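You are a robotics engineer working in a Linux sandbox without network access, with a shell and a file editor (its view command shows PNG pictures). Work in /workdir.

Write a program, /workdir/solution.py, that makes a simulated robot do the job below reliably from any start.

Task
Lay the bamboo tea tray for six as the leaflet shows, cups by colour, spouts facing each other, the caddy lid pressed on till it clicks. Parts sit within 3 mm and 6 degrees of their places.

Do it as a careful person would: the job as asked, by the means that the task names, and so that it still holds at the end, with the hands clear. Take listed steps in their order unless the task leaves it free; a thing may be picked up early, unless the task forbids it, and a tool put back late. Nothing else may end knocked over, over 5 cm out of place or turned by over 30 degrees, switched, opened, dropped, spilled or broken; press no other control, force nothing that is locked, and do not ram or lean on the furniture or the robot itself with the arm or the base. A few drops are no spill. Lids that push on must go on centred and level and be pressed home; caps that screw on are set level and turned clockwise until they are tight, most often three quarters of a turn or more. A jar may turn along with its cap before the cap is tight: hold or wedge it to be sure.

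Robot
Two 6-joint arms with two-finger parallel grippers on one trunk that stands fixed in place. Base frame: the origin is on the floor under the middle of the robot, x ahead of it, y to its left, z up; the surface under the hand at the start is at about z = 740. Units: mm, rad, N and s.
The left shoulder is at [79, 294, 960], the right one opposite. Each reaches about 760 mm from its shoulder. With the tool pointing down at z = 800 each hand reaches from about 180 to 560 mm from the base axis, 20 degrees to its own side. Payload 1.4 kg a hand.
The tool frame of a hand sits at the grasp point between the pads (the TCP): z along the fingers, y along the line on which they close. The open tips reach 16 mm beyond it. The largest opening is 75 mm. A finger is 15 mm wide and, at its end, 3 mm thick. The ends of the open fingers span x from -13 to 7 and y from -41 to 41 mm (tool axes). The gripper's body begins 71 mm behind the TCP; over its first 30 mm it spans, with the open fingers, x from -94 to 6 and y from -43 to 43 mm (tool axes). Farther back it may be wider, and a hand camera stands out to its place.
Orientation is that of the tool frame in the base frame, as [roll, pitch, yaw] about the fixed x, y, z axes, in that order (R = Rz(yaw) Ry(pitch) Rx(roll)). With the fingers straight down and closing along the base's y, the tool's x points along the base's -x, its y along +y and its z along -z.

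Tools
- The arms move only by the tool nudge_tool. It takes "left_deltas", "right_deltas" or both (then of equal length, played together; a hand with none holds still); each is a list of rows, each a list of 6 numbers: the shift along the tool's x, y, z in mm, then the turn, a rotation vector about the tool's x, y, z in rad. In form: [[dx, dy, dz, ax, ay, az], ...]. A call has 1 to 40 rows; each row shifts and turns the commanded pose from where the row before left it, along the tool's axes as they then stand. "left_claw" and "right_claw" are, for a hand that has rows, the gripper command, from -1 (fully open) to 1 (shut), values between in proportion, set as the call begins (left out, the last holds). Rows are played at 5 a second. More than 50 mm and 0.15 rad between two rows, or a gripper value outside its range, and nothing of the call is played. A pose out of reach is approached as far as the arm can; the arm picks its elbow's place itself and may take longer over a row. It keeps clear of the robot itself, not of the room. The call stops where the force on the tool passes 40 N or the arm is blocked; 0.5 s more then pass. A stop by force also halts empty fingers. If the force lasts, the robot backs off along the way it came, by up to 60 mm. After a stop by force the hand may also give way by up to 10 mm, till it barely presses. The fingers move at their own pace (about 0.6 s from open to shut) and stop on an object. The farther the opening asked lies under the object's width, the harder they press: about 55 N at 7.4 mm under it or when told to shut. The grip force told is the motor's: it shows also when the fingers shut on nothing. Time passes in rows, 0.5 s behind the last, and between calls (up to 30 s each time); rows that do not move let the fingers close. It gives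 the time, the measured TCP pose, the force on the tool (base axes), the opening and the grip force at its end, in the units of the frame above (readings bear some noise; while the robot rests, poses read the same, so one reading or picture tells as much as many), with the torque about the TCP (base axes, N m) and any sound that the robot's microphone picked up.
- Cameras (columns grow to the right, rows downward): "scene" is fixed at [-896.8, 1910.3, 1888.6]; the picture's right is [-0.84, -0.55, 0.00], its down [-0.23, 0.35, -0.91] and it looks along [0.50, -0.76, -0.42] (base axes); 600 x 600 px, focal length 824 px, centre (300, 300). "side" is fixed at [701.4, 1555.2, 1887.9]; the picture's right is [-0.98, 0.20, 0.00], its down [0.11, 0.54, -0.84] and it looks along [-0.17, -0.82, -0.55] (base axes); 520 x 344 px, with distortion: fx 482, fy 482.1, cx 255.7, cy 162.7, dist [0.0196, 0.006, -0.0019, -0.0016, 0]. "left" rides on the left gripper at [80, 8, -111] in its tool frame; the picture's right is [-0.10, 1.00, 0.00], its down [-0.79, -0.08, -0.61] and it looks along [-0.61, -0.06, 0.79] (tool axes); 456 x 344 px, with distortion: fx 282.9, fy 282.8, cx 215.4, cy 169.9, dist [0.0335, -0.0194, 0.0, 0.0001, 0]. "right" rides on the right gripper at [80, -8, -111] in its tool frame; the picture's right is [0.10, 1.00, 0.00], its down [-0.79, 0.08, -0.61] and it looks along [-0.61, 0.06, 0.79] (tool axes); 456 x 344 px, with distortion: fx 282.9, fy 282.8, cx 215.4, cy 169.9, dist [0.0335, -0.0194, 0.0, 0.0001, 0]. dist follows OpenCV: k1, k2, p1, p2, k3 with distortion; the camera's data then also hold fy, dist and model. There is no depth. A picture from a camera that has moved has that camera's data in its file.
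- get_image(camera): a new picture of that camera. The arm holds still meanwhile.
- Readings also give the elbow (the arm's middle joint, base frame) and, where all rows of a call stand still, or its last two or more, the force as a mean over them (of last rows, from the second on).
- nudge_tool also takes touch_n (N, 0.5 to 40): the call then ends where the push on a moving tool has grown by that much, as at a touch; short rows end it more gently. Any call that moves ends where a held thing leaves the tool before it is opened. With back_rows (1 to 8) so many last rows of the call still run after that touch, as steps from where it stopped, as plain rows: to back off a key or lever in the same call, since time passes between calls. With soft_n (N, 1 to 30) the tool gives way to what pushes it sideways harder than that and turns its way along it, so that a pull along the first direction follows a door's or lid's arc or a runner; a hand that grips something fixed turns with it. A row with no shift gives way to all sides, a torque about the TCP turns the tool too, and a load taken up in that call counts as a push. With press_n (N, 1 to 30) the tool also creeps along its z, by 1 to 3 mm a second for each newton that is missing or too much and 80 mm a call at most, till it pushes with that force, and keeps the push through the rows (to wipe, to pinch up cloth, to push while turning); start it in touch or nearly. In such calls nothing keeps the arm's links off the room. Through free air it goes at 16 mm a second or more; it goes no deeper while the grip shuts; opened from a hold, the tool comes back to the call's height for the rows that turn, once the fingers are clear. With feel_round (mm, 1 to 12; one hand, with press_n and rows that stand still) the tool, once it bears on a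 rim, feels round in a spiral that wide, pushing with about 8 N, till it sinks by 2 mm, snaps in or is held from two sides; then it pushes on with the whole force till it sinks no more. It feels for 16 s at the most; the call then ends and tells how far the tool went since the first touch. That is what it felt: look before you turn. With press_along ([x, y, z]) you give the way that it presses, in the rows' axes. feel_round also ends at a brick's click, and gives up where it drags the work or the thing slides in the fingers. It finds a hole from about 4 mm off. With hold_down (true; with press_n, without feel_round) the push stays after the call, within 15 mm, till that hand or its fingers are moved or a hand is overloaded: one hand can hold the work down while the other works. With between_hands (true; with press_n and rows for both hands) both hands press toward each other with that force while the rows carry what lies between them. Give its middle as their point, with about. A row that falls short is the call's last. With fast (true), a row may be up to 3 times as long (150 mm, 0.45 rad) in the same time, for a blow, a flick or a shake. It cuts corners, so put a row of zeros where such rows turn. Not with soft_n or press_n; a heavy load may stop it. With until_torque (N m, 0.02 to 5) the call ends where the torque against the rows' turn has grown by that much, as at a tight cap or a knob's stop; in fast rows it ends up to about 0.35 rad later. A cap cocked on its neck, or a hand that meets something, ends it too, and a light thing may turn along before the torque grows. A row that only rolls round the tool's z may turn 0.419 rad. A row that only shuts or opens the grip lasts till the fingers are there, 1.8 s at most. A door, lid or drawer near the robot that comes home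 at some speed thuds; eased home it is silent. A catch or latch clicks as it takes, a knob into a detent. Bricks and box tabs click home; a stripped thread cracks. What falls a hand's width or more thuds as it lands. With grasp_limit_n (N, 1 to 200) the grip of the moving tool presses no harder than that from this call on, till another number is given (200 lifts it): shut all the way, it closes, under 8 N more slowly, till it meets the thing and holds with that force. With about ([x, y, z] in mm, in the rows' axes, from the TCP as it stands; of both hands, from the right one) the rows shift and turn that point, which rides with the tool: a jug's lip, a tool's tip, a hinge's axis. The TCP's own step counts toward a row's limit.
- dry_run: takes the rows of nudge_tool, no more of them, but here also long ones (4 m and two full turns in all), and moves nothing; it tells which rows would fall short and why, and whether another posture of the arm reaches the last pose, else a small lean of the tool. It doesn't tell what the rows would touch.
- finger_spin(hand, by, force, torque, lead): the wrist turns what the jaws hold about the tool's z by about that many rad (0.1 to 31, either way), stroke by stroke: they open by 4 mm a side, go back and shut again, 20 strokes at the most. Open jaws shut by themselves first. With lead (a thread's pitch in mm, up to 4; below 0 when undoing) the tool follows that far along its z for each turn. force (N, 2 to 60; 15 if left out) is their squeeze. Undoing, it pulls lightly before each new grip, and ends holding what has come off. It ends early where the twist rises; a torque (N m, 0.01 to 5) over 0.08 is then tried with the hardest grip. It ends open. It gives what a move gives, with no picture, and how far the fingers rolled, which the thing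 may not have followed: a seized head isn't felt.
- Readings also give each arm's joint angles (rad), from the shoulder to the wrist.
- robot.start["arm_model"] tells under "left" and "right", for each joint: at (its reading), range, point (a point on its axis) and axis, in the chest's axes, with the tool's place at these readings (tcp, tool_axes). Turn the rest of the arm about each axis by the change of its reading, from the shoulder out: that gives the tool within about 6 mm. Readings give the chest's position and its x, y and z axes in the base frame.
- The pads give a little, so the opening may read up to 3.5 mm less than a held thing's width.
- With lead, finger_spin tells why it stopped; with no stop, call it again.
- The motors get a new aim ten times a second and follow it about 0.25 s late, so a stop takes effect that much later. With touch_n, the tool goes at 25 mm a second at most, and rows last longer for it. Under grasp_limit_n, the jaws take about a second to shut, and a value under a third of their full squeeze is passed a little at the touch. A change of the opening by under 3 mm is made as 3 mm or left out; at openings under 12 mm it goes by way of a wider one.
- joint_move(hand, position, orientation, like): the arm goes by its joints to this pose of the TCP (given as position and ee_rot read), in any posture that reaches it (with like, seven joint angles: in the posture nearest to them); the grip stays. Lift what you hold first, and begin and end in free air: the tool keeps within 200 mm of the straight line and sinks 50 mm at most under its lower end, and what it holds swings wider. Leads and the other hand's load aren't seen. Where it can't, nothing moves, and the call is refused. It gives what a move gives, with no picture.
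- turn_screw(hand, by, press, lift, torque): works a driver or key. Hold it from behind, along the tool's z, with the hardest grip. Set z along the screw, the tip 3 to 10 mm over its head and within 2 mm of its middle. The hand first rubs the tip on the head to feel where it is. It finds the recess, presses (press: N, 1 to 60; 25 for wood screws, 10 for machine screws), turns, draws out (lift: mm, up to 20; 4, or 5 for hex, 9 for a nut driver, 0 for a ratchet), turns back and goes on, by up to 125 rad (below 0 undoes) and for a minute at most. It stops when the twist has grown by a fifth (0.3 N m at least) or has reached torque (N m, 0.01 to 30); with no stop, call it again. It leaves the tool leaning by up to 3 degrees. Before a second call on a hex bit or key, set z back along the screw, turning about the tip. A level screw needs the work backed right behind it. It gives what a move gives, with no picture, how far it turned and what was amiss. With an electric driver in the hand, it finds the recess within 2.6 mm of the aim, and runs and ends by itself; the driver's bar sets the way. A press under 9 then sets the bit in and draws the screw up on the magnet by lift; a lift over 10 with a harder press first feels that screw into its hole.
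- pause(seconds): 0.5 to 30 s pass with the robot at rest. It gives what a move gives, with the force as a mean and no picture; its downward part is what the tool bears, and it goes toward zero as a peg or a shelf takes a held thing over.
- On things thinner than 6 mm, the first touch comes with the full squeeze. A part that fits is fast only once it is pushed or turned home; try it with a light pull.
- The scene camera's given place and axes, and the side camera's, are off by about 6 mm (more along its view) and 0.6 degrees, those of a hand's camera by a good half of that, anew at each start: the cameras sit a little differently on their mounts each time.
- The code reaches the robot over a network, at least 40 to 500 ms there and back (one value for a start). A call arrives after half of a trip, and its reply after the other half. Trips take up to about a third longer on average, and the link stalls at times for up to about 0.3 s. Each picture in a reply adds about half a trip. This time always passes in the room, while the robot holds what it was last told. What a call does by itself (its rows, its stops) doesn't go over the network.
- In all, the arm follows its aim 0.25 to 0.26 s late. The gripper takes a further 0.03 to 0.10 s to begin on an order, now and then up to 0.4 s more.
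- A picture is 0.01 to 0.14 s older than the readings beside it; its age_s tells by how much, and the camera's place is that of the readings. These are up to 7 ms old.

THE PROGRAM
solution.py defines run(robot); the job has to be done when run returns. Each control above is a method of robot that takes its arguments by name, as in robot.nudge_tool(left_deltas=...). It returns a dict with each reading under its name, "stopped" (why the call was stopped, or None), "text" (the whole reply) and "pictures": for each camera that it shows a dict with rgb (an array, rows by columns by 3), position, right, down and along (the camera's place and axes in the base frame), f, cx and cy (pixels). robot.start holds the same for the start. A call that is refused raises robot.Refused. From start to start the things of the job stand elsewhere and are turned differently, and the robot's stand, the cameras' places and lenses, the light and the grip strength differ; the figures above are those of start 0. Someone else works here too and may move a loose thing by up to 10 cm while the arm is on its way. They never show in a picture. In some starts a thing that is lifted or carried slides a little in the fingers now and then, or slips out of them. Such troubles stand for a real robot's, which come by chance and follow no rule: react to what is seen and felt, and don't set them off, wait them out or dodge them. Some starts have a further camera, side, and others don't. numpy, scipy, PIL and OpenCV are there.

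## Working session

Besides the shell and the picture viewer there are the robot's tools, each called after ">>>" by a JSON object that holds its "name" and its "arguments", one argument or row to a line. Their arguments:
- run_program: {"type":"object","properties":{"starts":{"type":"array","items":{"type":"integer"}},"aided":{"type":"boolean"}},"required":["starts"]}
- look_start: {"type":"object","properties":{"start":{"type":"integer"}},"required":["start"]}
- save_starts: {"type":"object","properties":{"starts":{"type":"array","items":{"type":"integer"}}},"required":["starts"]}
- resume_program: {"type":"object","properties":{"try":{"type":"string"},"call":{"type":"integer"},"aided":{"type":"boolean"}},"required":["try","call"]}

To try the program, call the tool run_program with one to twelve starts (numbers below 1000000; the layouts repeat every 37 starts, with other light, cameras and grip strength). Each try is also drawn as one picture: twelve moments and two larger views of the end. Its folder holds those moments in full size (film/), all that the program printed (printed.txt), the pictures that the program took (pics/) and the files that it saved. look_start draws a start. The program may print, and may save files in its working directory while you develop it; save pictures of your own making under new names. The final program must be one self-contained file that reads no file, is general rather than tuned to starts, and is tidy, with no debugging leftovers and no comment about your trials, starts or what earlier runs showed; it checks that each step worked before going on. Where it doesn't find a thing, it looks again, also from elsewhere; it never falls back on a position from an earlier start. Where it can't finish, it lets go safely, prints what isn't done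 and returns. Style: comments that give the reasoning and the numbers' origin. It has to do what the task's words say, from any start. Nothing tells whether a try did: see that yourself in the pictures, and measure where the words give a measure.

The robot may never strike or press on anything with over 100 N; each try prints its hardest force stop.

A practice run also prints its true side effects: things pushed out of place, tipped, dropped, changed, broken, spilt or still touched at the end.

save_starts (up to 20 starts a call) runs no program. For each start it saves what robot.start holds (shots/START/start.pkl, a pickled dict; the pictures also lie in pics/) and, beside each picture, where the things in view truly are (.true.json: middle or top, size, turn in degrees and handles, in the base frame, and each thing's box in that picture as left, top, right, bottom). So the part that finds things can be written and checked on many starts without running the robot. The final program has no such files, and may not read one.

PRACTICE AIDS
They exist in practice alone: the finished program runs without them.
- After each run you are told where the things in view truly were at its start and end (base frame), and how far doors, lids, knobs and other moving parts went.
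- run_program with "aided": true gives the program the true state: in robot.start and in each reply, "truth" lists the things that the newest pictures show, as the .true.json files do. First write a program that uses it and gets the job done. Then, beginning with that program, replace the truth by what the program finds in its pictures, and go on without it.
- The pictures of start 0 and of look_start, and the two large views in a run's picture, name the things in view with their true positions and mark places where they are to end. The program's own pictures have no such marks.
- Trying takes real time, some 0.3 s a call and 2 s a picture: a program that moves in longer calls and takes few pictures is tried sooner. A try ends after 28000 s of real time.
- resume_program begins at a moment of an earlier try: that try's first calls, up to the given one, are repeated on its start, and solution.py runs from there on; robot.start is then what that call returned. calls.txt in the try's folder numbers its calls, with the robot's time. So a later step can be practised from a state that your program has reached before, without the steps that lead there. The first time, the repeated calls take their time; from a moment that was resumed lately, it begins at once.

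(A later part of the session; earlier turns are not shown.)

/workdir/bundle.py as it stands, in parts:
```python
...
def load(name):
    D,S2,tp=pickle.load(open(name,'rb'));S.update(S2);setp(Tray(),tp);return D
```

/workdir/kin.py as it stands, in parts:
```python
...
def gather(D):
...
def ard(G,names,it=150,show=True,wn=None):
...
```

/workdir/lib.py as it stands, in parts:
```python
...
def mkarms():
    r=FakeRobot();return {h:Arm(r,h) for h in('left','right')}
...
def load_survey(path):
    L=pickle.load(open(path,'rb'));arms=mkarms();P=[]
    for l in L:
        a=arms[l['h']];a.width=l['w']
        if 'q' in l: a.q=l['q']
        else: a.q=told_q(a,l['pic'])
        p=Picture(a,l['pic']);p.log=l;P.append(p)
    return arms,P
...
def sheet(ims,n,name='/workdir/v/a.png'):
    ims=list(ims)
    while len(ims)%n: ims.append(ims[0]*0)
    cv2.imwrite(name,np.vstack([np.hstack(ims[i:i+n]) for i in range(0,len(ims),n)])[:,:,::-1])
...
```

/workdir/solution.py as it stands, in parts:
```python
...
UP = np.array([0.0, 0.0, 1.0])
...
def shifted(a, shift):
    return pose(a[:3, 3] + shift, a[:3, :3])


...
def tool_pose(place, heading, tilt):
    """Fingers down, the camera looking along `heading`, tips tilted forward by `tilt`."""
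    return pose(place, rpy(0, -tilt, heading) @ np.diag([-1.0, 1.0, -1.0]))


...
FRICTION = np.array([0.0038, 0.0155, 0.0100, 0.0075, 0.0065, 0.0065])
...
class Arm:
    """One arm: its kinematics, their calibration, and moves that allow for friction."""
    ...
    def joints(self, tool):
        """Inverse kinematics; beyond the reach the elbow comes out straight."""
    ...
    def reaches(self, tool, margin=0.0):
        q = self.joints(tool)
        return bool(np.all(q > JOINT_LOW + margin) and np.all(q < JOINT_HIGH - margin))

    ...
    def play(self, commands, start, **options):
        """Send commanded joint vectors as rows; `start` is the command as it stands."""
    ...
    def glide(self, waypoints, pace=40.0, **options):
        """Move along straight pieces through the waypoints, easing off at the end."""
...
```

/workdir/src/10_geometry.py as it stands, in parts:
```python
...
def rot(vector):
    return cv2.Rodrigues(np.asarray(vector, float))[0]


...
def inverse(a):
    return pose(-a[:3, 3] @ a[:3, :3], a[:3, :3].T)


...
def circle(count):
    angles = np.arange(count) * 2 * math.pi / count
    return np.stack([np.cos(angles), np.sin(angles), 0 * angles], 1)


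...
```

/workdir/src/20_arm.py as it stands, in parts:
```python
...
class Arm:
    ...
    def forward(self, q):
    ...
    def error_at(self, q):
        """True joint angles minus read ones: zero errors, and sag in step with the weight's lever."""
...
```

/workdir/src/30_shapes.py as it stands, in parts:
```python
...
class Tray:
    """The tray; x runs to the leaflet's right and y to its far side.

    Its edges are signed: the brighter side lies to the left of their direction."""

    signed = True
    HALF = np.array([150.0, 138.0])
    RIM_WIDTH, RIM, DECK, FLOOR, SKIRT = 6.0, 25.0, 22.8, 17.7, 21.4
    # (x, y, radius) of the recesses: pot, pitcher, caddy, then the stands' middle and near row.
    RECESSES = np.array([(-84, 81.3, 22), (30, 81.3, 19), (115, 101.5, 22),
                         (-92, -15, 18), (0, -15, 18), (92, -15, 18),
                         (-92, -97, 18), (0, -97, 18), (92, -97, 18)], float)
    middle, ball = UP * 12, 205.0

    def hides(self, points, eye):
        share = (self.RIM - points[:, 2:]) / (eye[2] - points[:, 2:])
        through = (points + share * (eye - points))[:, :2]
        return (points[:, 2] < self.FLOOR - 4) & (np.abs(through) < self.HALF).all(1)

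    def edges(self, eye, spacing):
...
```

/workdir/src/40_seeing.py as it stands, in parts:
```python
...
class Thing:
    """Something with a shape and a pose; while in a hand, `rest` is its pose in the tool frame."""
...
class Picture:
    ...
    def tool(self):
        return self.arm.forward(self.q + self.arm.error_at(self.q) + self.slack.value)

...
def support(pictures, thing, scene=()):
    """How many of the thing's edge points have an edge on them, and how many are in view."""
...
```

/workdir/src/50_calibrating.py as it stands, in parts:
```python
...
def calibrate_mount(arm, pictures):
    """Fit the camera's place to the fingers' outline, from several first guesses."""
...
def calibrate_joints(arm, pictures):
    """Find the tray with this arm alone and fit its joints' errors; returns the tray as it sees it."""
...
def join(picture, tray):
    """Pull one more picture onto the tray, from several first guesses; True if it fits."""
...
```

```bash
cd /workdir && python3 - <<'EOF'
s=open('src/30_shapes.py').read()
s=s.replace("6.0, 25.0, 22.8, 17.7, 21.4","6.1, 24.9, 22.0, 16.2, 17.7")
s=s.replace('''[(-84, 81.3, 22), (30, 81.3, 19), (115, 101.5, 22),
                         (-92, -15, 18), (0, -15, 18), (92, -15, 18),
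                         (-92, -97, 18), (0, -97, 18), (92, -97, 18)], float)''','''[(-84, 82, 22.45), (30, 82, 19.45), (115, 102, 22.45),
                         (-92, -15, 18.45), (0, -15, 18.45), (92, -15, 18.45),
                         (-92, -97, 18.45), (0, -97, 18.45), (92, -97, 18.45)])''')
open('src/30_shapes.py','w').write(s)
EOF
cat > u9.py <<'EOF'
from lib import *
for s in(0,2):
    arms,P=load_survey(f'runs/009_start{s}/log.pkl');a=arms['left']
    calibrate_mount(a,P[:7]);T=calibrate_joints(a,P[:3] if s==0 else P[5:20:5]);tray=Thing('tray',Tray(),T);print(T[:3,3])
    ref=None;last=None;cur=[]
    for p in P:
        p.slack.spread=np.array([.01,.004,.004,.004,.01,.01]);fit([p],[tray],[p.slack],(8,6,4,3,2,2));f,n=support([p],tray)
        tag=p.log['tag']
        if tag=='go' or(ref is None and f>.6*n and tag!='sv'): ref=p
        if ref is None or f<.5*n: print(tag,'%d/%d'%(f,n));continue
        d=inverse(p.tool())@a.forward(p.q+a.error_at(p.q)+ref.slack.value)
        if s==0 or tag in('z','big','j0'): print(tag,'dq',' '.join('%5.1f'%x for x in(p.q-ref.q)*1000),'| lead',''.join('+' if x>.002 else '-' if x<-.002 else '0' for x in p.log['lead']),'| slack',' '.join('%5.1f'%x for x in(p.slack.value-ref.slack.value)*1000),'|',-d[:3,3].round(1))
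EOF
python3 u9.py
```

```text
[401.2   -9.51 740.  ]
sv 264/329
sv 351/421
sv 339/426
go dq   0.0   0.0   0.0   0.0   0.0   0.0 | lead -+--+- | slack   0.0   0.0   0.0   0.0   0.0   0.0 | [-0. -0. -0.]
j0 dq   0.1 -10.0  33.7 -11.7   8.6  -1.8 | lead --+-+- | slack  -0.4   2.5  -0.1  -0.4   1.4  -0.6 | [0.3 0.  1.1]
j0 dq   4.1  -8.6  30.2  -7.6   5.6  -2.8 | lead 0+-+-0 | slack  -4.6   0.9  -0.8  -0.4   4.3  -0.6 | [-0.1 -1.5  0.3]
j0 dq   6.8  -3.7   6.1  -7.4   5.2  -1.2 | lead 0+---0 | slack  -5.5  -0.4  -0.1   0.1   3.9  -1.6 | [-0.  -2.1 -0.2]
j0 dq   6.0  -8.1  24.3  -9.2   7.8  -3.0 | lead +-+--+ | slack  -5.1   2.7  -0.6  -0.2   1.9  -0.4 | [ 0.3 -2.1  1. ]
j0 dq   1.4  -5.9  23.7 -20.8   5.1  -0.6 | lead -+---+ | slack  -0.5   1.1  -0.7   0.1   4.5  -1.9 | [-0.   0.4  0.3]
j0 dq   5.5  -9.5  25.6   6.0   5.9   0.5 | lead +--+-+ | slack  -4.7   3.3  -0.7  -0.2   3.4  -2.8 | [ 0.3 -1.7  1.3]
j0 dq   0.1  -4.2  20.8 -14.6   5.6   2.0 | lead -+---+ | slack  -0.3   0.1  -0.3   0.3   4.1  -2.5 | [ 0.   0.4 -0. ]
j0 dq  -5.8 -13.1  33.8 -10.7   6.8   1.2 | lead --++-+ | slack  -0.8   2.1  -1.1   0.2   3.1  -1.9 | [0.1 0.1 0.7]
j0 dq  -6.6 -13.2  30.8 -10.6   7.1   0.4 | lead -+-+-+ | slack  -0.2   0.3  -0.8   0.7   3.1  -1.0 | [-0.   0.4 -0.1]
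j0 dq  -6.4  -9.8  26.2 -11.4   6.9   1.6 | lead -+-+-+ | slack  -0.4   0.8  -1.2   1.0   3.1  -1.8 | [0.  0.3 0.1]
j0 dq -10.5  -1.0  10.5  -5.5   7.3  -0.5 | lead -+-+-+ | slack   0.2   0.7  -0.5  -1.6   2.3   0.5 | [-0.4  0.5  0.3]
j0 dq -10.6  -4.8  23.8 -13.0   6.7   1.4 | lead --+--+ | slack   0.3   1.7   0.4  -0.6   2.4  -1.0 | [0.3 0.5 0.9]
j0 dq -11.2 -11.0  20.4  -5.5   6.9   0.8 | lead ---+-+ | slack  -0.3   2.3  -0.1  -1.5   2.7  -0.6 | [0.  0.3 1.1]
j0 dq  -6.6  -7.0  28.8 -24.9   5.7   2.3 | lead +++--+ | slack  -4.7   0.6  -1.4  -0.3   3.6   0.0 | [-0.4 -1.6  0. ]
j0 dq  -5.5  -7.1  23.0  -2.0   5.3   3.4 | lead ++-+-0 | slack  -5.6   0.9  -1.2   0.0   3.9  -1.0 | [-0.2 -2.1  0.2]
j0 dq  -2.9   5.8  -7.8  -2.0   5.1   4.0 | lead ++---- | slack  -5.8   1.9  -1.1  -3.3   3.4  -1.6 | [-0.8 -2.3  0.8]
j4 dq  -1.3  -7.6  30.5  -4.9  12.7   2.7 | lead +-+-+- | slack  -5.9   2.5   0.3  -1.0   0.0  -1.5 | [ 0.3 -2.8  1.2]
j4 dq  -5.0 -13.6  12.5  -7.9  20.0   1.0 | lead 0---+- | slack  -2.3   2.6   0.4  -0.3   1.0  -1.2 | [ 0.5 -1.   1.2]
j4 dq  -1.8 -11.7  34.7 -20.0  22.2   0.2 | lead +++-+- | slack  -5.4   1.0  -1.7   0.3   2.4  -0.3 | [-0.3 -2.2  0. ]
j4 dq  -5.0  -0.2  22.4   3.8  15.2  -0.0 | lead 0+-+-- | slack  -2.1   1.3  -1.2   0.2   5.4  -1.3 | [-0.1 -0.2  0.3]
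j4 dq  -1.6  -3.2  11.6 -13.4   0.9   0.4 | lead +----- | slack  -4.8   2.8   0.5  -0.6   4.7  -1.1 | [ 0.6 -1.5  1.4]
j4 dq  -4.1 -19.6  42.8  -7.2  -7.0  -0.1 | lead --++-- | slack  -2.7   2.5   0.9   0.7   4.6  -1.0 | [ 0.9 -0.5  1.2]
j4 dq  -2.4  -3.9  18.2 -19.3 -13.9  -0.4 | lead ++---- | slack  -4.2  -0.7  -0.3   0.5   3.6  -0.3 | [-0.1 -1.5 -0.4]
j4 dq  -1.2  -6.7  21.6  -3.9   3.2  -1.1 | lead 0-+++0 | slack  -5.5   2.4  -0.6  -0.9   1.5  -1.1 | [ 0.1 -2.4  1. ]
j5 dq  -6.1  -7.9  24.6  -9.8   5.6   7.8 | lead --+-++ | slack  -0.8   1.8  -0.4  -0.1   0.6  -2.0 | [ 0.2 -0.4  0.7]
j5 dq  -0.9 -11.5  17.6 -20.2   9.8  19.6 | lead +---++ | slack  -5.0   1.4   0.2   0.0  -0.0  -0.3 | [ 0.3 -2.4  0.6]
j5 dq  -6.6  -9.4  58.2  -8.8   3.7  21.1 | lead -+++-+ | slack   0.2   0.5  -0.2   1.0   4.7  -1.5 | [0.3 0.8 0.1]
j5 dq   0.2  -6.0  12.5  -3.5   8.7   7.1 | lead ++-++- | slack  -6.1   0.7  -1.5   0.5   1.3  -0.3 | [-0.2 -2.7  0. ]
j5 dq  -3.4  -5.2   7.0 -10.8   6.1  -5.3 | lead --+--- | slack  -1.7   1.6   0.6   0.1   2.8  -0.1 | [ 0.5 -0.4  0.8]
j5 113/363
j5 dq  -4.0  -5.3  12.2  -9.0   4.7 -17.6 | lead -+--+- | slack  -1.3   2.1  -0.5   0.3   2.9  -1.5 | [ 0.3 -0.2  0.8]
j5 dq  -1.5  -4.6  25.8  -9.2   8.8  -8.4 | lead +-+-++ | slack  -3.4   2.8   0.3  -0.7  -1.1  -0.6 | [ 0.5 -1.8  1.3]
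j3 dq  -4.0  -9.5  24.7  -1.2   1.0  -0.0 | lead ---+-+ | slack  -1.1   2.0   0.5  -0.7   3.6  -2.5 | [0.3 0.  1. ]
j3 dq  -0.6  -9.1  21.3  -1.2   9.5   3.4 | lead 0+-+++ | slack  -4.5   0.6  -0.8   0.4   0.2  -1.4 | [-0.  -2.2  0.1]
j3 dq  -4.7  -2.4  26.0   4.4   4.3   4.3 | lead -+++-0 | slack  -0.5   0.9  -1.3   0.1   5.3  -1.7 | [-0.2  0.6  0.1]
j3 dq   0.7  -6.4  21.3 -11.9  11.2   4.6 | lead +---+- | slack  -5.8   2.5  -0.7   0.2   0.6  -2.0 | [ 0.3 -2.7  0.9]
j3 dq  -4.7  -5.1  15.6  -6.5   2.5   2.3 | lead --+--- | slack  -0.6   1.8   0.8  -0.4   3.1  -0.1 | [0.5 0.3 0.9]
j3 dq  -0.5 -13.7  32.9 -28.2   7.9   1.5 | lead +-+-+- | slack  -4.9   3.0  -0.7   0.1   0.0   0.6 | [ 0.4 -2.3  1.1]
j3 dq  -5.1  -5.9  22.0 -19.1   4.8   0.9 | lead -+-++- | slack   0.2  -0.1   0.1  -0.6   2.9  -1.1 | [-0.2  0.5 -0. ]
j3 dq  -1.3  -6.6  11.0  -9.5  10.0   0.7 | lead +--++- | slack  -3.6   1.5  -0.2  -0.7   0.6  -2.2 | [ 0.1 -1.7  0.7]
z dq  -2.7 -13.7 -41.8  62.5   0.5  -2.7 | lead ---+-- | slack  -3.6  -0.8  -1.8   1.1   5.2  -2.0 | [-0.4 -1.  -0.7]
z dq  -3.4  19.9  65.0 -70.9   5.7  -3.3 | lead -++-+0 | slack  -2.9   0.6  -2.4   1.2   2.3  -1.1 | [-0.3 -1.1 -0.3]
z dq  -3.9  26.5 119.4 -140.9   8.2   0.1 | lead 0++-+0 | slack  -2.0   1.2  -2.1   0.0   1.0   0.1 | [-0.4 -0.8  0.1]
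z dq  -1.5  -2.0  95.3 -93.4   9.7   2.5 | lead +--+00 | slack  -4.7   3.8  -1.7  -0.7   0.5  -0.8 | [ 0.1 -2.2  1.3]
z dq  -5.5  29.0 122.8 -142.8   7.9   1.4 | lead -++--0 | slack  -0.4   0.9  -1.3  -0.2   1.7   0.9 | [-0.3  0.1  0.1]
z dq  -1.1  15.3 102.0 -105.3   6.8   1.8 | lead +--+-0 | slack  -4.0   3.5  -1.0  -0.9   0.3   0.6 | [ 0.2 -1.8  1.4]
z dq  -4.4  -5.2   0.4   1.8   5.5   2.5 | lead ---+-- | slack  -1.0   2.4   0.2  -0.3   3.0  -0.9 | [0.4 0.  1.1]
big dq  -8.6   6.7  -4.5   9.9   3.3  -1.6 | lead -+-++- | slack  -3.3   0.8  -0.3   0.6   0.8  -0.9 | [ 0.2 -1.5  0.3]
big dq  -0.4  -6.1  29.0 -18.9  12.9  -3.3 | lead +-+--+ | slack  -5.8   2.8  -0.3   0.1   4.7  -2.3 | [ 0.5 -2.1  1.1]
big dq  -1.9  -8.2  43.6 -26.4   0.6   2.0 | lead -++-+- | slack   0.6  -0.2  -0.5  -0.1   1.9  -1.0 | [-0.2  0.6 -0.2]
big dq  -3.5 -11.3  26.6  -8.2  10.9  -3.4 | lead +-+--+ | slack  -5.6   2.3  -0.9   0.2   3.6  -1.9 | [ 0.2 -2.1  0.8]
[461.86 -16.11 740.  ]
sv 261/332
sv 377/465
sv 319/411
j0 dq  -3.6   1.0  -4.1   0.2   3.3  -1.6 | lead -+-++- | slack   0.4   2.1   0.2  -0.1  -1.5  -0.4 | [ 0.5 -0.1  1. ]
j0 dq   0.6  13.2 -30.1  14.9   3.9  -4.3 | lead ++-++- | slack  -4.0   1.7  -1.1   1.8  -1.0  -0.7 | [ 0.4 -2.2  0.4]
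j0 dq   3.1   3.9 -13.1   2.1   7.9  -3.8 | lead +-+-+- | slack  -6.4   3.7  -1.1   1.6   1.4  -1.4 | [ 0.8 -3.   1.3]
j0 dq   1.6   7.4 -20.0  13.6   5.0  -5.2 | lead ++-+-0 | slack  -4.5   1.3  -0.4   0.4  -0.2   0.6 | [ 0.2 -2.2  0.4]
j0 dq   2.3   5.6  -3.8  -5.8   0.9  -4.6 | lead +-+--+ | slack  -4.9   1.9   0.2   1.1   0.2  -0.2 | [ 0.7 -2.4  0.8]
j0 dq  -1.8   2.7 -16.9  10.1   7.9  -3.7 | lead ---+++ | slack  -1.1   3.5  -1.6   1.0  -0.3   0.0 | [ 0.5 -0.6  1.1]
j0 dq  -3.2   5.1 -15.2   8.1   4.8  -3.2 | lead -++--+ | slack   0.1   1.7  -1.0   1.0   0.7   0.2 | [0.3 0.2 0.5]
j0 dq  -2.8   9.3 -15.8   9.6   3.6  -2.8 | lead -++--+ | slack  -0.3   1.4  -0.8   0.2   1.7  -0.2 | [0.1 0.1 0.4]
j0 dq  -8.8   8.0 -14.2   3.2  -0.1   0.2 | lead --+--+ | slack  -0.1   2.7  -0.2  -0.4   1.9   0.4 | [0.4 0.3 1.2]
j0 dq  -8.2  -1.9 -10.8  11.8   1.4   2.7 | lead --+++0 | slack  -1.4   4.2  -1.9   1.8   1.2  -3.1 | [ 0.7 -0.7  1.4]
j0 dq -11.8   7.1 -25.8   2.7   1.9   0.1 | lead -+--+- | slack   0.6   2.1  -1.5   1.5   0.3   0.2 | [0.4 0.3 0.6]
j0 dq -14.8   5.2  -4.9   6.6   5.7  -2.8 | lead --+++0 | slack  -0.1   3.0  -1.0   1.1  -1.0   0.1 | [ 0.6 -0.2  1.1]
j0 dq -10.2  11.1 -23.2  10.0   0.2  -1.2 | lead ++-+-- | slack  -4.2   1.7  -0.6   0.3   1.2  -0.3 | [ 0.2 -1.9  0.6]
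j0 dq -14.3   4.6  -5.6  -3.0   8.2  -5.2 | lead +-+-+- | slack  -0.9   4.8  -0.1   2.4  -1.2   0.9 | [ 1.6 -0.6  2. ]
j0 dq -10.5  10.4 -29.1  20.7   5.9  -3.5 | lead ++-+-0 | slack  -4.1   1.9  -0.5   0.7   0.4  -0.1 | [ 0.4 -2.   0.7]
j0 dq  -8.7   1.4  -5.2  -3.2   3.7  -3.6 | lead +-+--0 | slack  -5.8   3.8   0.2   0.5   2.2  -0.0 | [ 1.  -2.6  1.6]
z dq  -5.1   1.3 -80.5  67.2   4.4  -1.1 | lead +--+0- | slack  -2.9   2.6  -0.0   0.1  -0.1   0.1 | [ 0.5 -1.5  1.1]
z 39/441
z 41/458
z 44/433
z 44/448
z 40/441
z 33/413
big 35/435
big 29/417
big 34/414
big 33/422
```

```bash
cd /workdir && cat > e6.py <<'EOF'
import pickle
def run(robot):
    arms=[Arm(robot,'left'),Arm(robot,'right')];log=[];rng=np.random.default_rng(1)
    def park(a): return tool_pose((270,330*a.sign,950),0,0.1)
    a=arms[0];cmd=[a.q.copy()]
    arms[1].glide([park(arms[1])])
    def go(q,n,tag):
        c=cmd[0];a.play([c+(q-c)*(i+1)/n for i in range(n)],c);cmd[0]=q.copy();log.append(dict(tag=tag,cmd=q.copy(),q=a.q,f=a.force,n=n))
    for g in(tool_pose((440,0,900),-0.67,0.2),):
        q0=a.joints(g);go(q0,8,'big')
        for j in range(6):
            for k in list(range(1,9))+list(range(7,-9,-1))+list(range(-7,1)): go(q0+np.eye(6)[j]*FRICTION[j]*k*.3,1,'r%d'%j)
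        for n in(1,4):
            for i in range(25): go(q0+FRICTION*rng.uniform(-2.5,2.5,6),n,'x%d'%n)
    for i in range(40):
        g=tool_pose((rng.uniform(330,560),rng.uniform(-100,250),rng.uniform(880,930)),-.4+rng.normal()*.2,rng.uniform(.3,.6))
        if not a.reaches(g): continue
        go(a.joints(g),8,'big')
        for dz in(-25,-10,25): g=shifted(g,UP*dz);go(a.joints(g),3,'z') if a.reaches(g) else 0
    pickle.dump(log,open('log.pkl','wb'))
EOF
cat src/10_*.py src/20_*.py e6.py > solution.py
```

```text
(no output)
```

>>> {"name": "run_program", "arguments": {
  "starts": [0,5]
}}

```text
start 0: the program ran to its end; ended at 481 s after 392 calls; force stops 0; side effects: none; picture: runs/010_start0/film.png
truly, at the start (base frame, mm): bamboo tea tray middle [410.0, -7.0, 759.0], turned -93.0 degrees; cup stand middle [296.0, 208.0, 748.0], turned 172.0 degrees; green tea cup middle [410.0, -292.0, 758.0], turned 169.0 degrees; cup stand middle [292.0, -222.0, 748.0], turned -31.0 degrees; white tea cup middle [395.0, 297.0, 758.0], turned -95.0 degrees; cup stand middle [409.0, 195.0, 748.0], turned -91.0 degrees; blue tea cup middle [500.0, -293.0, 758.0], turned -90.0 degrees; cup stand middle [397.0, -211.0, 748.0], turned -91.0 degrees; blue tea cup middle [465.0, 278.0, 758.0], turned -85.0 degrees; cup stand middle [491.0, 198.0, 748.0], turned -86.0 degrees; green tea cup middle [328.0, -315.0, 758.0], turned 147.0 degrees; cup stand middle [490.0, -218.0, 748.0], turned -94.0 degrees; white tea cup middle [287.0, 294.0, 758.0], turned -109.0 degrees; clay teapot middle [425.0, 388.0, 771.0], turned 16.0 degrees; tea infuser middle [308.0, 416.0, 762.0], turned -95.0 degrees; teapot lid middle [581.0, 226.0, 755.0],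 turned -87.0 degrees
truly, at the end (base frame, mm): bamboo tea tray middle [410.0, -7.0, 759.0], turned -93.0 degrees; cup stand middle [296.0, 208.0, 748.0], turned 172.0 degrees; green tea cup middle [410.0, -292.0, 758.0], turned 169.0 degrees; cup stand middle [292.0, -222.0, 748.0], turned -31.0 degrees; white tea cup middle [395.0, 297.0, 758.0], turned -95.0 degrees; cup stand middle [409.0, 195.0, 748.0], turned -91.0 degrees; blue tea cup middle [500.0, -293.0, 758.0], turned -90.0 degrees; cup stand middle [397.0, -211.0, 748.0], turned -91.0 degrees; blue tea cup middle [465.0, 278.0, 758.0], turned -85.0 degrees; cup stand middle [491.0, 198.0, 748.0], turned -86.0 degrees; green tea cup middle [328.0, -315.0, 758.0], turned 147.0 degrees; cup stand middle [490.0, -218.0, 748.0], turned -94.0 degrees; white tea cup middle [287.0, 294.0, 758.0], turned -109.0 degrees; clay teapot middle [425.0, 388.0, 771.0], turned 16.0 degrees; tea infuser middle [308.0, 416.0, 762.0], turned -95.0 degrees; teapot lid middle [581.0, 226.0, 755.0], turned -87.0 degrees

start 5: the program ran to its end; ended at 479 s after 392 calls; force stops 0; side effects: none; picture: runs/010_start5/film.png
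truly, at the start (base frame, mm): bamboo tea tray middle [375.0, -105.0, 759.0], turned -90.0 degrees; cup stand middle [275.0, 101.0, 748.0], turned -80.0 degrees; green tea cup middle [360.0, -388.0, 758.0], turned 177.0 degrees; cup stand middle [249.0, -328.0, 748.0], turned -4.0 degrees; white tea cup middle [327.0, 174.0, 758.0], turned -91.0 degrees; cup stand middle [369.0, 99.0, 748.0], turned -94.0 degrees; blue tea cup middle [510.0, -498.0, 758.0], turned 90.0 degrees; cup stand middle [345.0, -313.0, 748.0], turned -90.0 degrees; blue tea cup middle [433.0, 190.0, 758.0], turned -83.0 degrees; cup stand middle [580.0, 260.0, 748.0], turned 3.0 degrees; green tea cup middle [241.0, -419.0, 758.0], turned -58.0 degrees; cup stand middle [433.0, -310.0, 748.0], turned -101.0 degrees; white tea cup middle [229.0, 190.0, 758.0], turned -85.0 degrees; clay teapot middle [357.0, 280.0, 771.0], turned 3.0 degrees; tea infuser middle [234.0, 324.0, 762.0], turned -94.0 degrees; teapot lid middle [500.0, 95.0, 755.0], turned -82.0 degrees
truly, at the end (base frame, mm): bamboo tea tray middle [375.0, -105.0, 759.0], turned -90.0 degrees; cup stand middle [275.0, 101.0, 748.0], turned -80.0 degrees; green tea cup middle [360.0, -388.0, 758.0], turned 177.0 degrees; cup stand middle [249.0, -328.0, 748.0], turned -4.0 degrees; white tea cup middle [327.0, 174.0, 758.0], turned -91.0 degrees; cup stand middle [369.0, 99.0, 748.0], turned -94.0 degrees; blue tea cup middle [510.0, -498.0, 758.0], turned 90.0 degrees; cup stand middle [345.0, -313.0, 748.0], turned -90.0 degrees; blue tea cup middle [433.0, 190.0, 758.0], turned -83.0 degrees; cup stand middle [580.0, 260.0, 748.0], turned 3.0 degrees; green tea cup middle [241.0, -419.0, 758.0], turned -58.0 degrees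; cup stand middle [433.0, -310.0, 748.0], turned -101.0 degrees; white tea cup middle [229.0, 190.0, 758.0], turned -85.0 degrees; clay teapot middle [357.0, 280.0, 771.0], turned 3.0 degrees; tea infuser middle [234.0, 324.0, 762.0], turned -94.0 degrees; teapot lid middle [500.0, 95.0, 755.0], turned -82.0 degrees
```

```bash
cd /workdir && cat >> lib.py <<'EOF'
def plot(series,w=420,h=260,title='',lines=True):
    """series: list of (x,y,colour)"""
    im=np.full((h,w,3),255,'u1');X=np.concatenate([s[0] for s in series]);Y=np.concatenate([s[1] for s in series])
    x0,x1,y0,y1=X.min(),X.max(),Y.min(),Y.max();f=lambda x,y:np.c_[(np.asarray(x)-x0)/(x1-x0+1e-9)*(w-50)+40,h-20-(np.asarray(y)-y0)/(y1-y0+1e-9)*(h-40)].astype(np.int32)
    if y0<0<y1: cv2.polylines(im,[f([x0,x1],[0,0])],False,(190,190,190))
    for x,y,c in series:
        if lines: cv2.polylines(im,[f(x,y)],False,c,1,cv2.LINE_AA)
        for u in f(x,y): cv2.circle(im,tuple(u.tolist()),2,c,-1)
    for t,u in(('%.3g'%y1,(0,24)),('%.3g'%y0,(0,h-20)),('%.3g'%x0,(35,h-4)),('%.3g'%x1,(w-45,h-4)),(title,(70,12))): cv2.putText(im,t,u,0,.42,(0,0,0),1,cv2.LINE_AA)
    return im
EOF
cat > u10.py <<'EOF'
from lib import *
ims=[];LL=[pickle.load(open(f'runs/010_start{s}/log.pkl','rb')) for s in(0,5)];col=[(220,0,0),(0,0,220)]
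for j in range(6):
    ims.append(plot([(np.array([l['cmd'][j]-L[0]['cmd'][j] for l in L if l['tag']=='r%d'%j])*1e3,np.array([l['cmd'][j]-l['q'][j] for l in L if l['tag']=='r%d'%j])*1e3,c) for L,c in zip(LL,col)],260,220,'lag vs cmd j%d'%j))
for tags in(('x1',),('x4',),('z',),('big',)):
  for j in range(6):
    ser=[]
    for L,c in zip(LL,col):
        I=[i for i,l in enumerate(L) if l['tag'] in tags and i]
        ser.append((np.array([L[i]['cmd'][j]-L[i-1]['q'][j] for i in I])*1e3,np.array([L[i]['cmd'][j]-L[i]['q'][j] for i in I])*1e3,c))
    ims.append(plot(ser,260,220,'%s lag vs pull j%d'%(tags[0],j),False))
sheet(ims,6)
EOF
rm v/a.png; python3 u10.py
```

```text
(no output)
```

View /workdir/v/a.png

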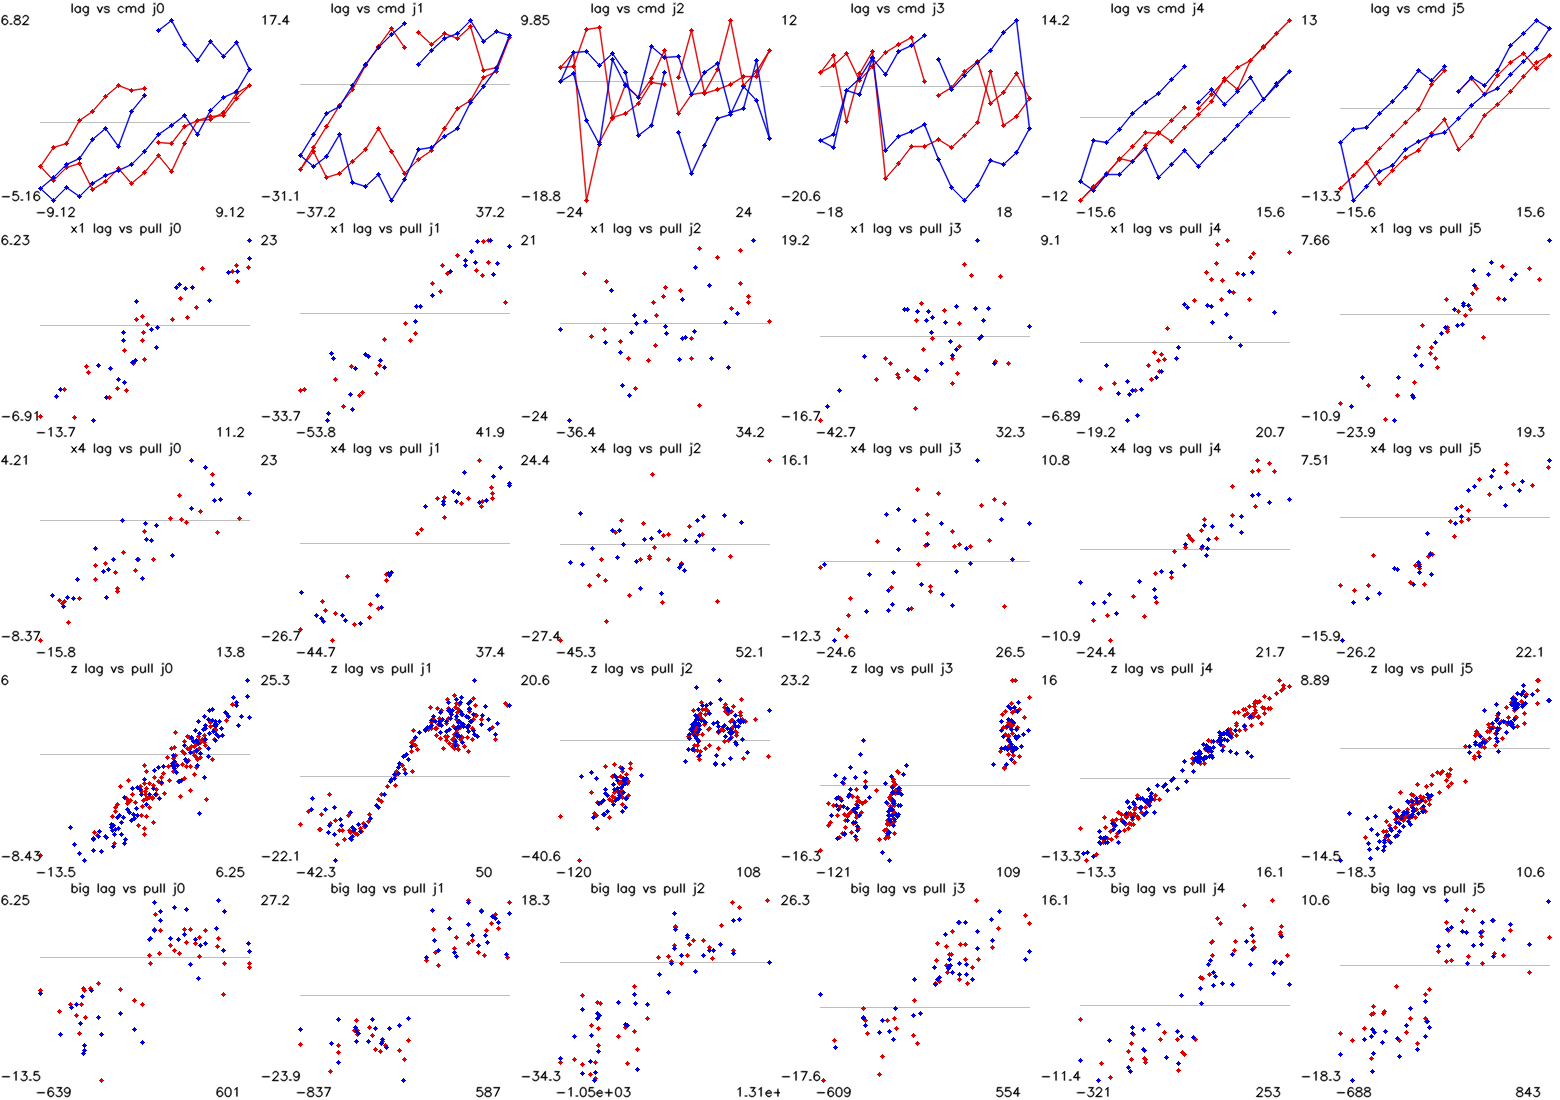

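```bash
cd /workdir && cat > u10.py <<'EOF'
from lib import *
a=mkarms()['left'];L=pickle.load(open(f'runs/010_start0/log.pkl','rb'));q0=L[0]['cmd']
f=lambda v,p='%6.1f':''.join(p%x for x in v)
for l in [l for l in L if l['tag'] in('r2',)][:20]+[l for l in L if l['tag'] in('r4',)][:12]:
    d=a.forward(l['q'])[:3,3]-a.forward(l['cmd'])[:3,3]
    print(l['tag'],f((l['cmd']-q0)*1e3),'|',f((l['q']-q0)*1e3),'|',f(d@rot([0,0,q0[0]])),'|',f(l['f']))
for s in(0,5):
  L=pickle.load(open(f'runs/010_start{s}/log.pkl','rb'))
  I=[i for i,l in enumerate(L) if l['tag']=='big' and i and [x['tag'] for x in L[i+1:i+4]]==['z']*3]
  E=np.array([[(a.forward(L[i+k]['q'])[:3,3]-a.forward(L[i+k]['cmd'])[:3,3])@rot([0,0,L[i]['q'][0]]) for k in range(4)] for i in I])
  print(E.mean(0).ravel(),E.std(0).ravel(),'\n diff',np.diff(E,axis=1).std(0).ravel())
EOF
python3 u10.py
```

```text
r2    0.0   0.0   3.0   0.0   0.0   0.0 |    0.2 -10.2   2.4   1.8  -1.8   0.8 |    0.3  -0.2   4.9 |   -3.5   2.0  -1.6
r2    0.0   0.0   6.0   0.0   0.0   0.0 |   -2.3  -7.9  -2.2   4.1   0.5  -0.7 |    1.3  -1.1   5.7 |    0.7   0.7   0.3
r2    0.0   0.0   9.0   0.0   0.0   0.0 |   -4.1  -7.3  10.9   1.4   1.7  -0.5 |   -0.3  -1.7   2.9 |   -3.6   3.2  -1.1
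r2    0.0   0.0  12.0   0.0   0.0   0.0 |   -1.1  -9.5  13.3   1.2   0.3   0.5 |   -0.0  -0.5   4.1 |   -0.4   0.7   0.1
r2    0.0   0.0  15.0   0.0   0.0   0.0 |   -2.2  -7.6  15.4   0.2   0.5  -0.6 |    0.3  -1.0   3.4 |   -1.1   1.1  -0.2
r2    0.0   0.0  18.0   0.0   0.0   0.0 |   -1.8  -8.1  17.1   1.0   0.5  -0.2 |    0.5  -0.8   4.0 |    0.0  -0.1   0.3
r2    0.0   0.0  21.0   0.0   0.0   0.0 |   -0.3  -9.4  20.2  -0.8  -1.6   0.3 |    1.0  -0.4   4.5 |   -1.1  -0.4   0.5
r2    0.0   0.0  24.0   0.0   0.0   0.0 |    0.1  -8.7  19.0  -0.3  -1.7   0.7 |    1.8  -0.2   5.3 |   -0.3   0.4   0.5
r2    0.0   0.0  21.0   0.0   0.0   0.0 |    0.2  -9.1  19.3  -0.2  -1.7   0.8 |    1.0  -0.1   4.6 |   -0.2   1.5   0.4
r2    0.0   0.0  18.0   0.0   0.0   0.0 |   -1.3  -8.7  18.6   1.1   0.6   0.3 |    0.1  -0.5   3.9 |   -1.2   0.0   0.3
r2    0.0   0.0  15.0   0.0   0.0   0.0 |   -3.2  -3.3   5.1   8.2   0.9  -1.5 |    0.4  -1.4   4.0 |   -0.4   0.8  -0.4
r2    0.0   0.0  12.0   0.0   0.0   0.0 |   -0.9  -3.6  10.0  -0.4  -0.3  -0.3 |    0.8  -0.5   2.2 |   -1.6   1.2   0.0
r2    0.0   0.0   9.0   0.0   0.0   0.0 |   -1.2  -3.7  10.7  -1.0  -0.3  -0.5 |    0.1  -0.6   1.3 |   -0.7   1.0  -0.4
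r2    0.0   0.0   6.0   0.0   0.0   0.0 |   -1.8  -2.9   8.0  -0.1   0.4   0.8 |   -0.2  -0.7   0.8 |    0.2  -0.7   0.7
r2    0.0   0.0   3.0   0.0   0.0   0.0 |   -0.7  -2.9   8.0   0.9  -0.4  -1.0 |   -1.2  -0.4   0.1 |   -2.5   0.8  -1.4
r2    0.0   0.0   0.0   0.0   0.0   0.0 |   -1.8  -4.2  -5.0   6.2   0.6  -0.2 |   -0.2  -0.8   3.2 |    0.2  -0.2  -0.8
r2    0.0   0.0  -3.0   0.0   0.0   0.0 |   -0.1  -4.4  -3.5   4.9  -0.7   0.5 |   -0.8  -0.1   2.1 |   -0.8   0.9  -0.2
r2    0.0   0.0  -6.0   0.0   0.0   0.0 |   -0.1  -4.4  -3.5   4.9  -0.7   0.5 |   -1.5  -0.1   1.4 |   -1.4   1.5  -0.3
r2    0.0   0.0  -9.0   0.0   0.0   0.0 |   -0.5  -2.4  -8.5  -0.1   0.6   0.0 |    0.1  -0.2   1.0 |    0.7   0.0  -0.1
r2    0.0   0.0 -12.0   0.0   0.0   0.0 |    0.1  -3.3  -6.1  -1.6   0.4   0.6 |   -0.7   0.1   0.0 |   -1.1   1.4  -0.5
r4    0.0   0.0   0.0   0.0   1.9   0.0 |   -0.4   1.7  -3.0   0.4   0.6  -0.8 |    0.5  -0.5  -0.0 |   -1.8   1.6  -0.1
r4    0.0   0.0   0.0   0.0   3.9   0.0 |   -0.4   1.7  -3.0   0.4   0.6  -0.8 |    0.5  -0.8  -0.0 |   -1.3   0.9  -0.5
r4    0.0   0.0   0.0   0.0   5.9   0.0 |    0.1   1.3  -2.4   0.1   0.5  -0.3 |    0.4  -0.9  -0.0 |   -0.7   0.4  -1.0
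r4    0.0   0.0   0.0   0.0   7.8   0.0 |    1.6   1.6  -3.2   0.7   0.6   0.2 |    0.5  -0.4   0.1 |   -1.1   1.1  -0.2
r4    0.0   0.0   0.0   0.0   9.8   0.0 |    0.4  -1.4   6.6  -6.2   1.4   1.0 |    0.1  -1.1  -1.0 |    2.4  -1.8   0.9
r4    0.0   0.0   0.0   0.0  11.7   0.0 |    0.1   0.1   5.3  -4.5   1.5   0.6 |   -0.1  -1.6  -1.4 |    2.0  -1.1   0.4
r4    0.0   0.0   0.0   0.0  13.6   0.0 |    0.5  -0.2   6.4  -5.2   1.4   1.1 |   -0.1  -1.8  -1.5 |   -1.2   0.4  -0.7
r4    0.0   0.0   0.0   0.0  15.6   0.0 |    0.5  -0.2   6.4  -5.2   1.4   1.1 |   -0.1  -2.1  -1.5 |   -0.3   1.7   0.0
r4    0.0   0.0   0.0   0.0  13.6   0.0 |    0.5  -0.2   6.4  -5.2   1.4   1.1 |   -0.1  -1.8  -1.5 |   -1.2   0.8  -0.5
r4    0.0   0.0   0.0   0.0  11.7   0.0 |    0.6   0.3   5.4  -4.7   1.4   1.2 |   -0.1  -1.4  -1.5 |   -0.4   0.2   0.7
r4    0.0   0.0   0.0   0.0   9.8   0.0 |    0.6   0.3   5.4  -4.7   1.4   1.2 |   -0.1  -1.0  -1.5 |    0.0   0.4  -0.8
r4    0.0   0.0   0.0   0.0   7.8   0.0 |   -1.1   0.4   4.8  -4.2   3.7  -0.5 |   -0.1  -1.2  -1.4 |   -1.0   0.5   0.3
[-0.21  0.5  -0.43  1.16  0.32  6.21  1.3   0.28  6.13 -2.81  0.64 -7.37] [2.09 1.37 3.04 0.67 1.   2.47 0.7  0.99 2.05 0.98 1.03 2.95] 
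 diff [2.15 0.85 3.05 0.57 0.41 1.19 1.47 0.39 3.68]
[-0.35  0.76 -0.19  1.14  0.73  6.45  1.51  0.79  6.86 -3.1   0.93 -7.12] [1.87 1.99 3.14 0.85 1.5  2.25 0.69 1.31 1.75 1.18 1.25 3.76] 
 diff [1.79 0.77 2.51 0.78 0.37 1.55 1.51 0.37 3.71]
```

```bash
cd /workdir
cat > u11.py <<'EOF'
from kin import *
D=load('d3.pkl');G=gather(D)
names=['off%d'%i for i in range(6)]+['sag1','sag2','sag3','sag4','base_x','base_y','base_z','base_rx','base_ry','back0','back5']
M=ard(G,names,80)
C=np.corrcoef(M.T)
for i in range(len(names)):
    for j in range(i):
        if abs(C[i,j])>.55: print(names[i],names[j],round(C[i,j],2),np.polyfit(M[:,j],M[:,i],1))
for sel in(slice(0,None,2),slice(1,None,2)): print(M[sel].mean(0),'\n',M[sel].std(0))
EOF
OMP_NUM_THREADS=1 python3 u11.py
```

```text
ll 3109.9 white [0.12 0.05 0.04 0.07 0.14 0.14]
  off0 -0.03±0.65  off1 0.89±0.64  off2 -0.31±0.26  off3 1.54±3.29  off4 0.40±2.20  off5 -0.10±4.39  sag1 0.37±0.32  sag2 3.11±1.50  sag3 1.28±0.35  sag4 -0.89±0.27  base_x 0.96±7.58  base_y -0.10±1.64  base_z -2.27±1.12  base_rx 0.03±0.29  base_ry -1.46±0.55  back0 -0.31±0.00  back5 -0.13±0.00
off3 off1 0.75 [ 4.25 -2.07]
off4 off0 -0.92 [-3.19  0.31]
sag1 off1 -0.67 [-0.31  0.65]
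sag1 off3 -0.89 [-0.07  0.5 ]
sag3 sag2 0.87 [0.17 0.74]
base_x off1 0.74 [ 9.72 -7.11]
base_x off3 1.0 [ 2.29 -2.37]
base_x sag1 -0.9 [-25.23  11.01]
base_y off5 -0.62 [-0.22 -0.14]
base_ry off1 -0.65 [-0.56 -0.96]
base_ry base_z 0.57 [ 0.34 -0.67]
back0 sag1 0.64 [ 0.   -0.31]
back5 off3 -0.6 [-0.   -0.13]
back5 sag1 0.71 [ 0.   -0.13]
back5 base_x -0.61 [-0.   -0.13]
back5 back0 0.62 [ 0.34 -0.02]
[ 0.01  0.97 -0.32  2.56  0.51 -0.1   0.32  3.3   1.3  -0.86  3.27  0.1  -2.57  0.12 -1.51 -0.31 -0.13] 
 [0.6  0.41 0.14 2.5  1.89 4.33 0.24 0.8  0.14 0.07 5.48 1.74 0.74 0.19 0.48 0.   0.  ]
[-0.08  0.82 -0.3   0.92  0.33 -0.15  0.43  3.08  1.26 -0.93 -0.07 -0.31 -2.04 -0.06 -1.42 -0.31 -0.13] 
 [0.66 0.69 0.11 3.73 2.46 4.44 0.28 0.95 0.2  0.06 8.82 1.37 0.82 0.27 0.52 0.   0.  ]
```

```bash
cd /workdir && cat > u11.py <<'EOF'
from kin import *
D=load('d3.pkl');G=gather(D)
for _,g in G:
    for o in g:
        f=o[2];f['off3']=f['off3']+2.29*f['base_x'];f['off4']=f['off4']-.3*f['off0'];f['off5']=f['off5']-.25*f['base_y']
names=['off%d'%i for i in range(6)]+['sag1','sag2','sag3','sag4','base_x','base_y','base_z','base_rx','base_ry','back0']
M=ard(G,names,80)
C=np.corrcoef(M.T)
for i in range(len(names)-1):
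    for j in range(i):
        if abs(C[i,j])>.6: print(names[i],names[j],round(C[i,j],2),np.polyfit(M[:,j],M[:,i],1))
for ex in(['tool_z','tool_x','tool_ry','tool_rx'],['lin2','lin1','lin3'],['az_rx','fore_rx','wr_rx','az_y'],['back4','back5','back1']): print(ex);ard(G,names+ex,50)
EOF
OMP_NUM_THREADS=1 python3 u11.py
```

```text
ll 3200.4 white [0.12 0.06 0.04 0.07 0.14 0.15]
  off0 0.07±0.17  off1 0.80±0.62  off2 -0.31±0.00  off3 1.60±3.31  off4 0.40±2.20  off5 -0.12±4.44  sag1 0.42±0.31  sag2 3.53±1.84  sag3 1.12±0.14  sag4 -0.77±0.25  base_x -2.20±0.42  base_y -0.06±1.19  base_z -2.56±1.12  base_rx 0.03±0.29  base_ry -1.45±0.53  back0 -0.28±0.00
off3 off1 0.75 [ 4.48 -1.79]
sag1 off1 -0.67 [-0.31  0.67]
sag1 off3 -0.89 [-0.07  0.55]
sag3 sag2 0.75 [0.02 1.04]
base_x off2 -0.69 [-18756956.28  -5864295.38]
base_y off4 -0.83 [-0.43  0.12]
base_ry off1 -0.65 [-0.56 -1.01]
['tool_z', 'tool_x', 'tool_ry', 'tool_rx']
ll 3273.5 white [0.12 0.05 0.03 0.06 0.12 0.15]
  off0 0.08±0.18  off1 0.94±0.67  off2 -0.53±0.06  off3 2.04±3.36  off4 0.45±2.20  off5 -0.13±4.44  sag1 0.40±0.32  sag2 2.38±1.51  sag3 1.59±0.39  sag4 -1.94±0.10  base_x -2.96±0.44  base_y -0.08±1.20  base_z -3.40±1.19  base_rx 0.03±0.28  base_ry -1.47±0.58  back0 -0.27±0.00  tool_z -0.60±0.17  tool_x -0.09±0.07  tool_ry -0.37±0.16
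['lin2', 'lin1', 'lin3']
ll 3213.4 white [0.11 0.06 0.05 0.06 0.15 0.15]
  off0 0.07±0.18  off1 0.76±0.61  off2 -0.14±0.00  off3 1.48±3.30  off4 0.40±2.20  off5 -0.12±4.44  sag1 0.59±0.07  sag2 3.16±1.60  sag3 0.49±0.03  sag4 -0.81±0.24  base_x -1.79±0.43  base_y -0.06±1.18  base_z -2.24±1.07  base_rx 0.03±0.29  base_ry -1.48±0.52  back0 -0.27±0.00  lin2 -0.29±0.14  lin1 -0.31±0.31  lin3 -0.34±0.00
['az_rx', 'fore_rx', 'wr_rx', 'az_y']
ll 3212.3 white [0.11 0.06 0.04 0.07 0.15 0.13]
  off0 0.08±0.14  off1 0.79±0.59  off2 -0.34±0.00  off3 1.64±3.32  off4 0.45±2.13  off5 -0.12±4.45  sag1 0.43±0.30  sag2 3.51±1.81  sag3 1.14±0.15  sag4 -0.79±0.24  base_x -2.27±0.43  base_y -0.09±1.21  base_z -2.66±1.16  base_rx 0.05±0.31  base_ry -1.45±0.51  back0 -0.27±0.00  az_rx -0.32±0.41  fore_rx 0.21±0.20  az_y -0.58±0.00
['back4', 'back5', 'back1']
ll 3216.6 white [0.12 0.05 0.04 0.07 0.14 0.14]
  off0 0.07±0.18  off1 0.95±0.61  off2 -0.35±0.00  off3 1.59±3.34  off4 0.42±2.20  off5 -0.12±4.44  sag1 0.48±0.29  sag2 2.55±1.44  sag3 1.34±0.26  sag4 -0.68±0.28  base_x -2.48±0.43  base_y -0.08±1.22  base_z -2.36±1.20  base_rx 0.01±0.33  base_ry -1.52±0.52  back0 -0.32±0.00  back5 -0.13±0.00  back1 -0.06±0.04
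```

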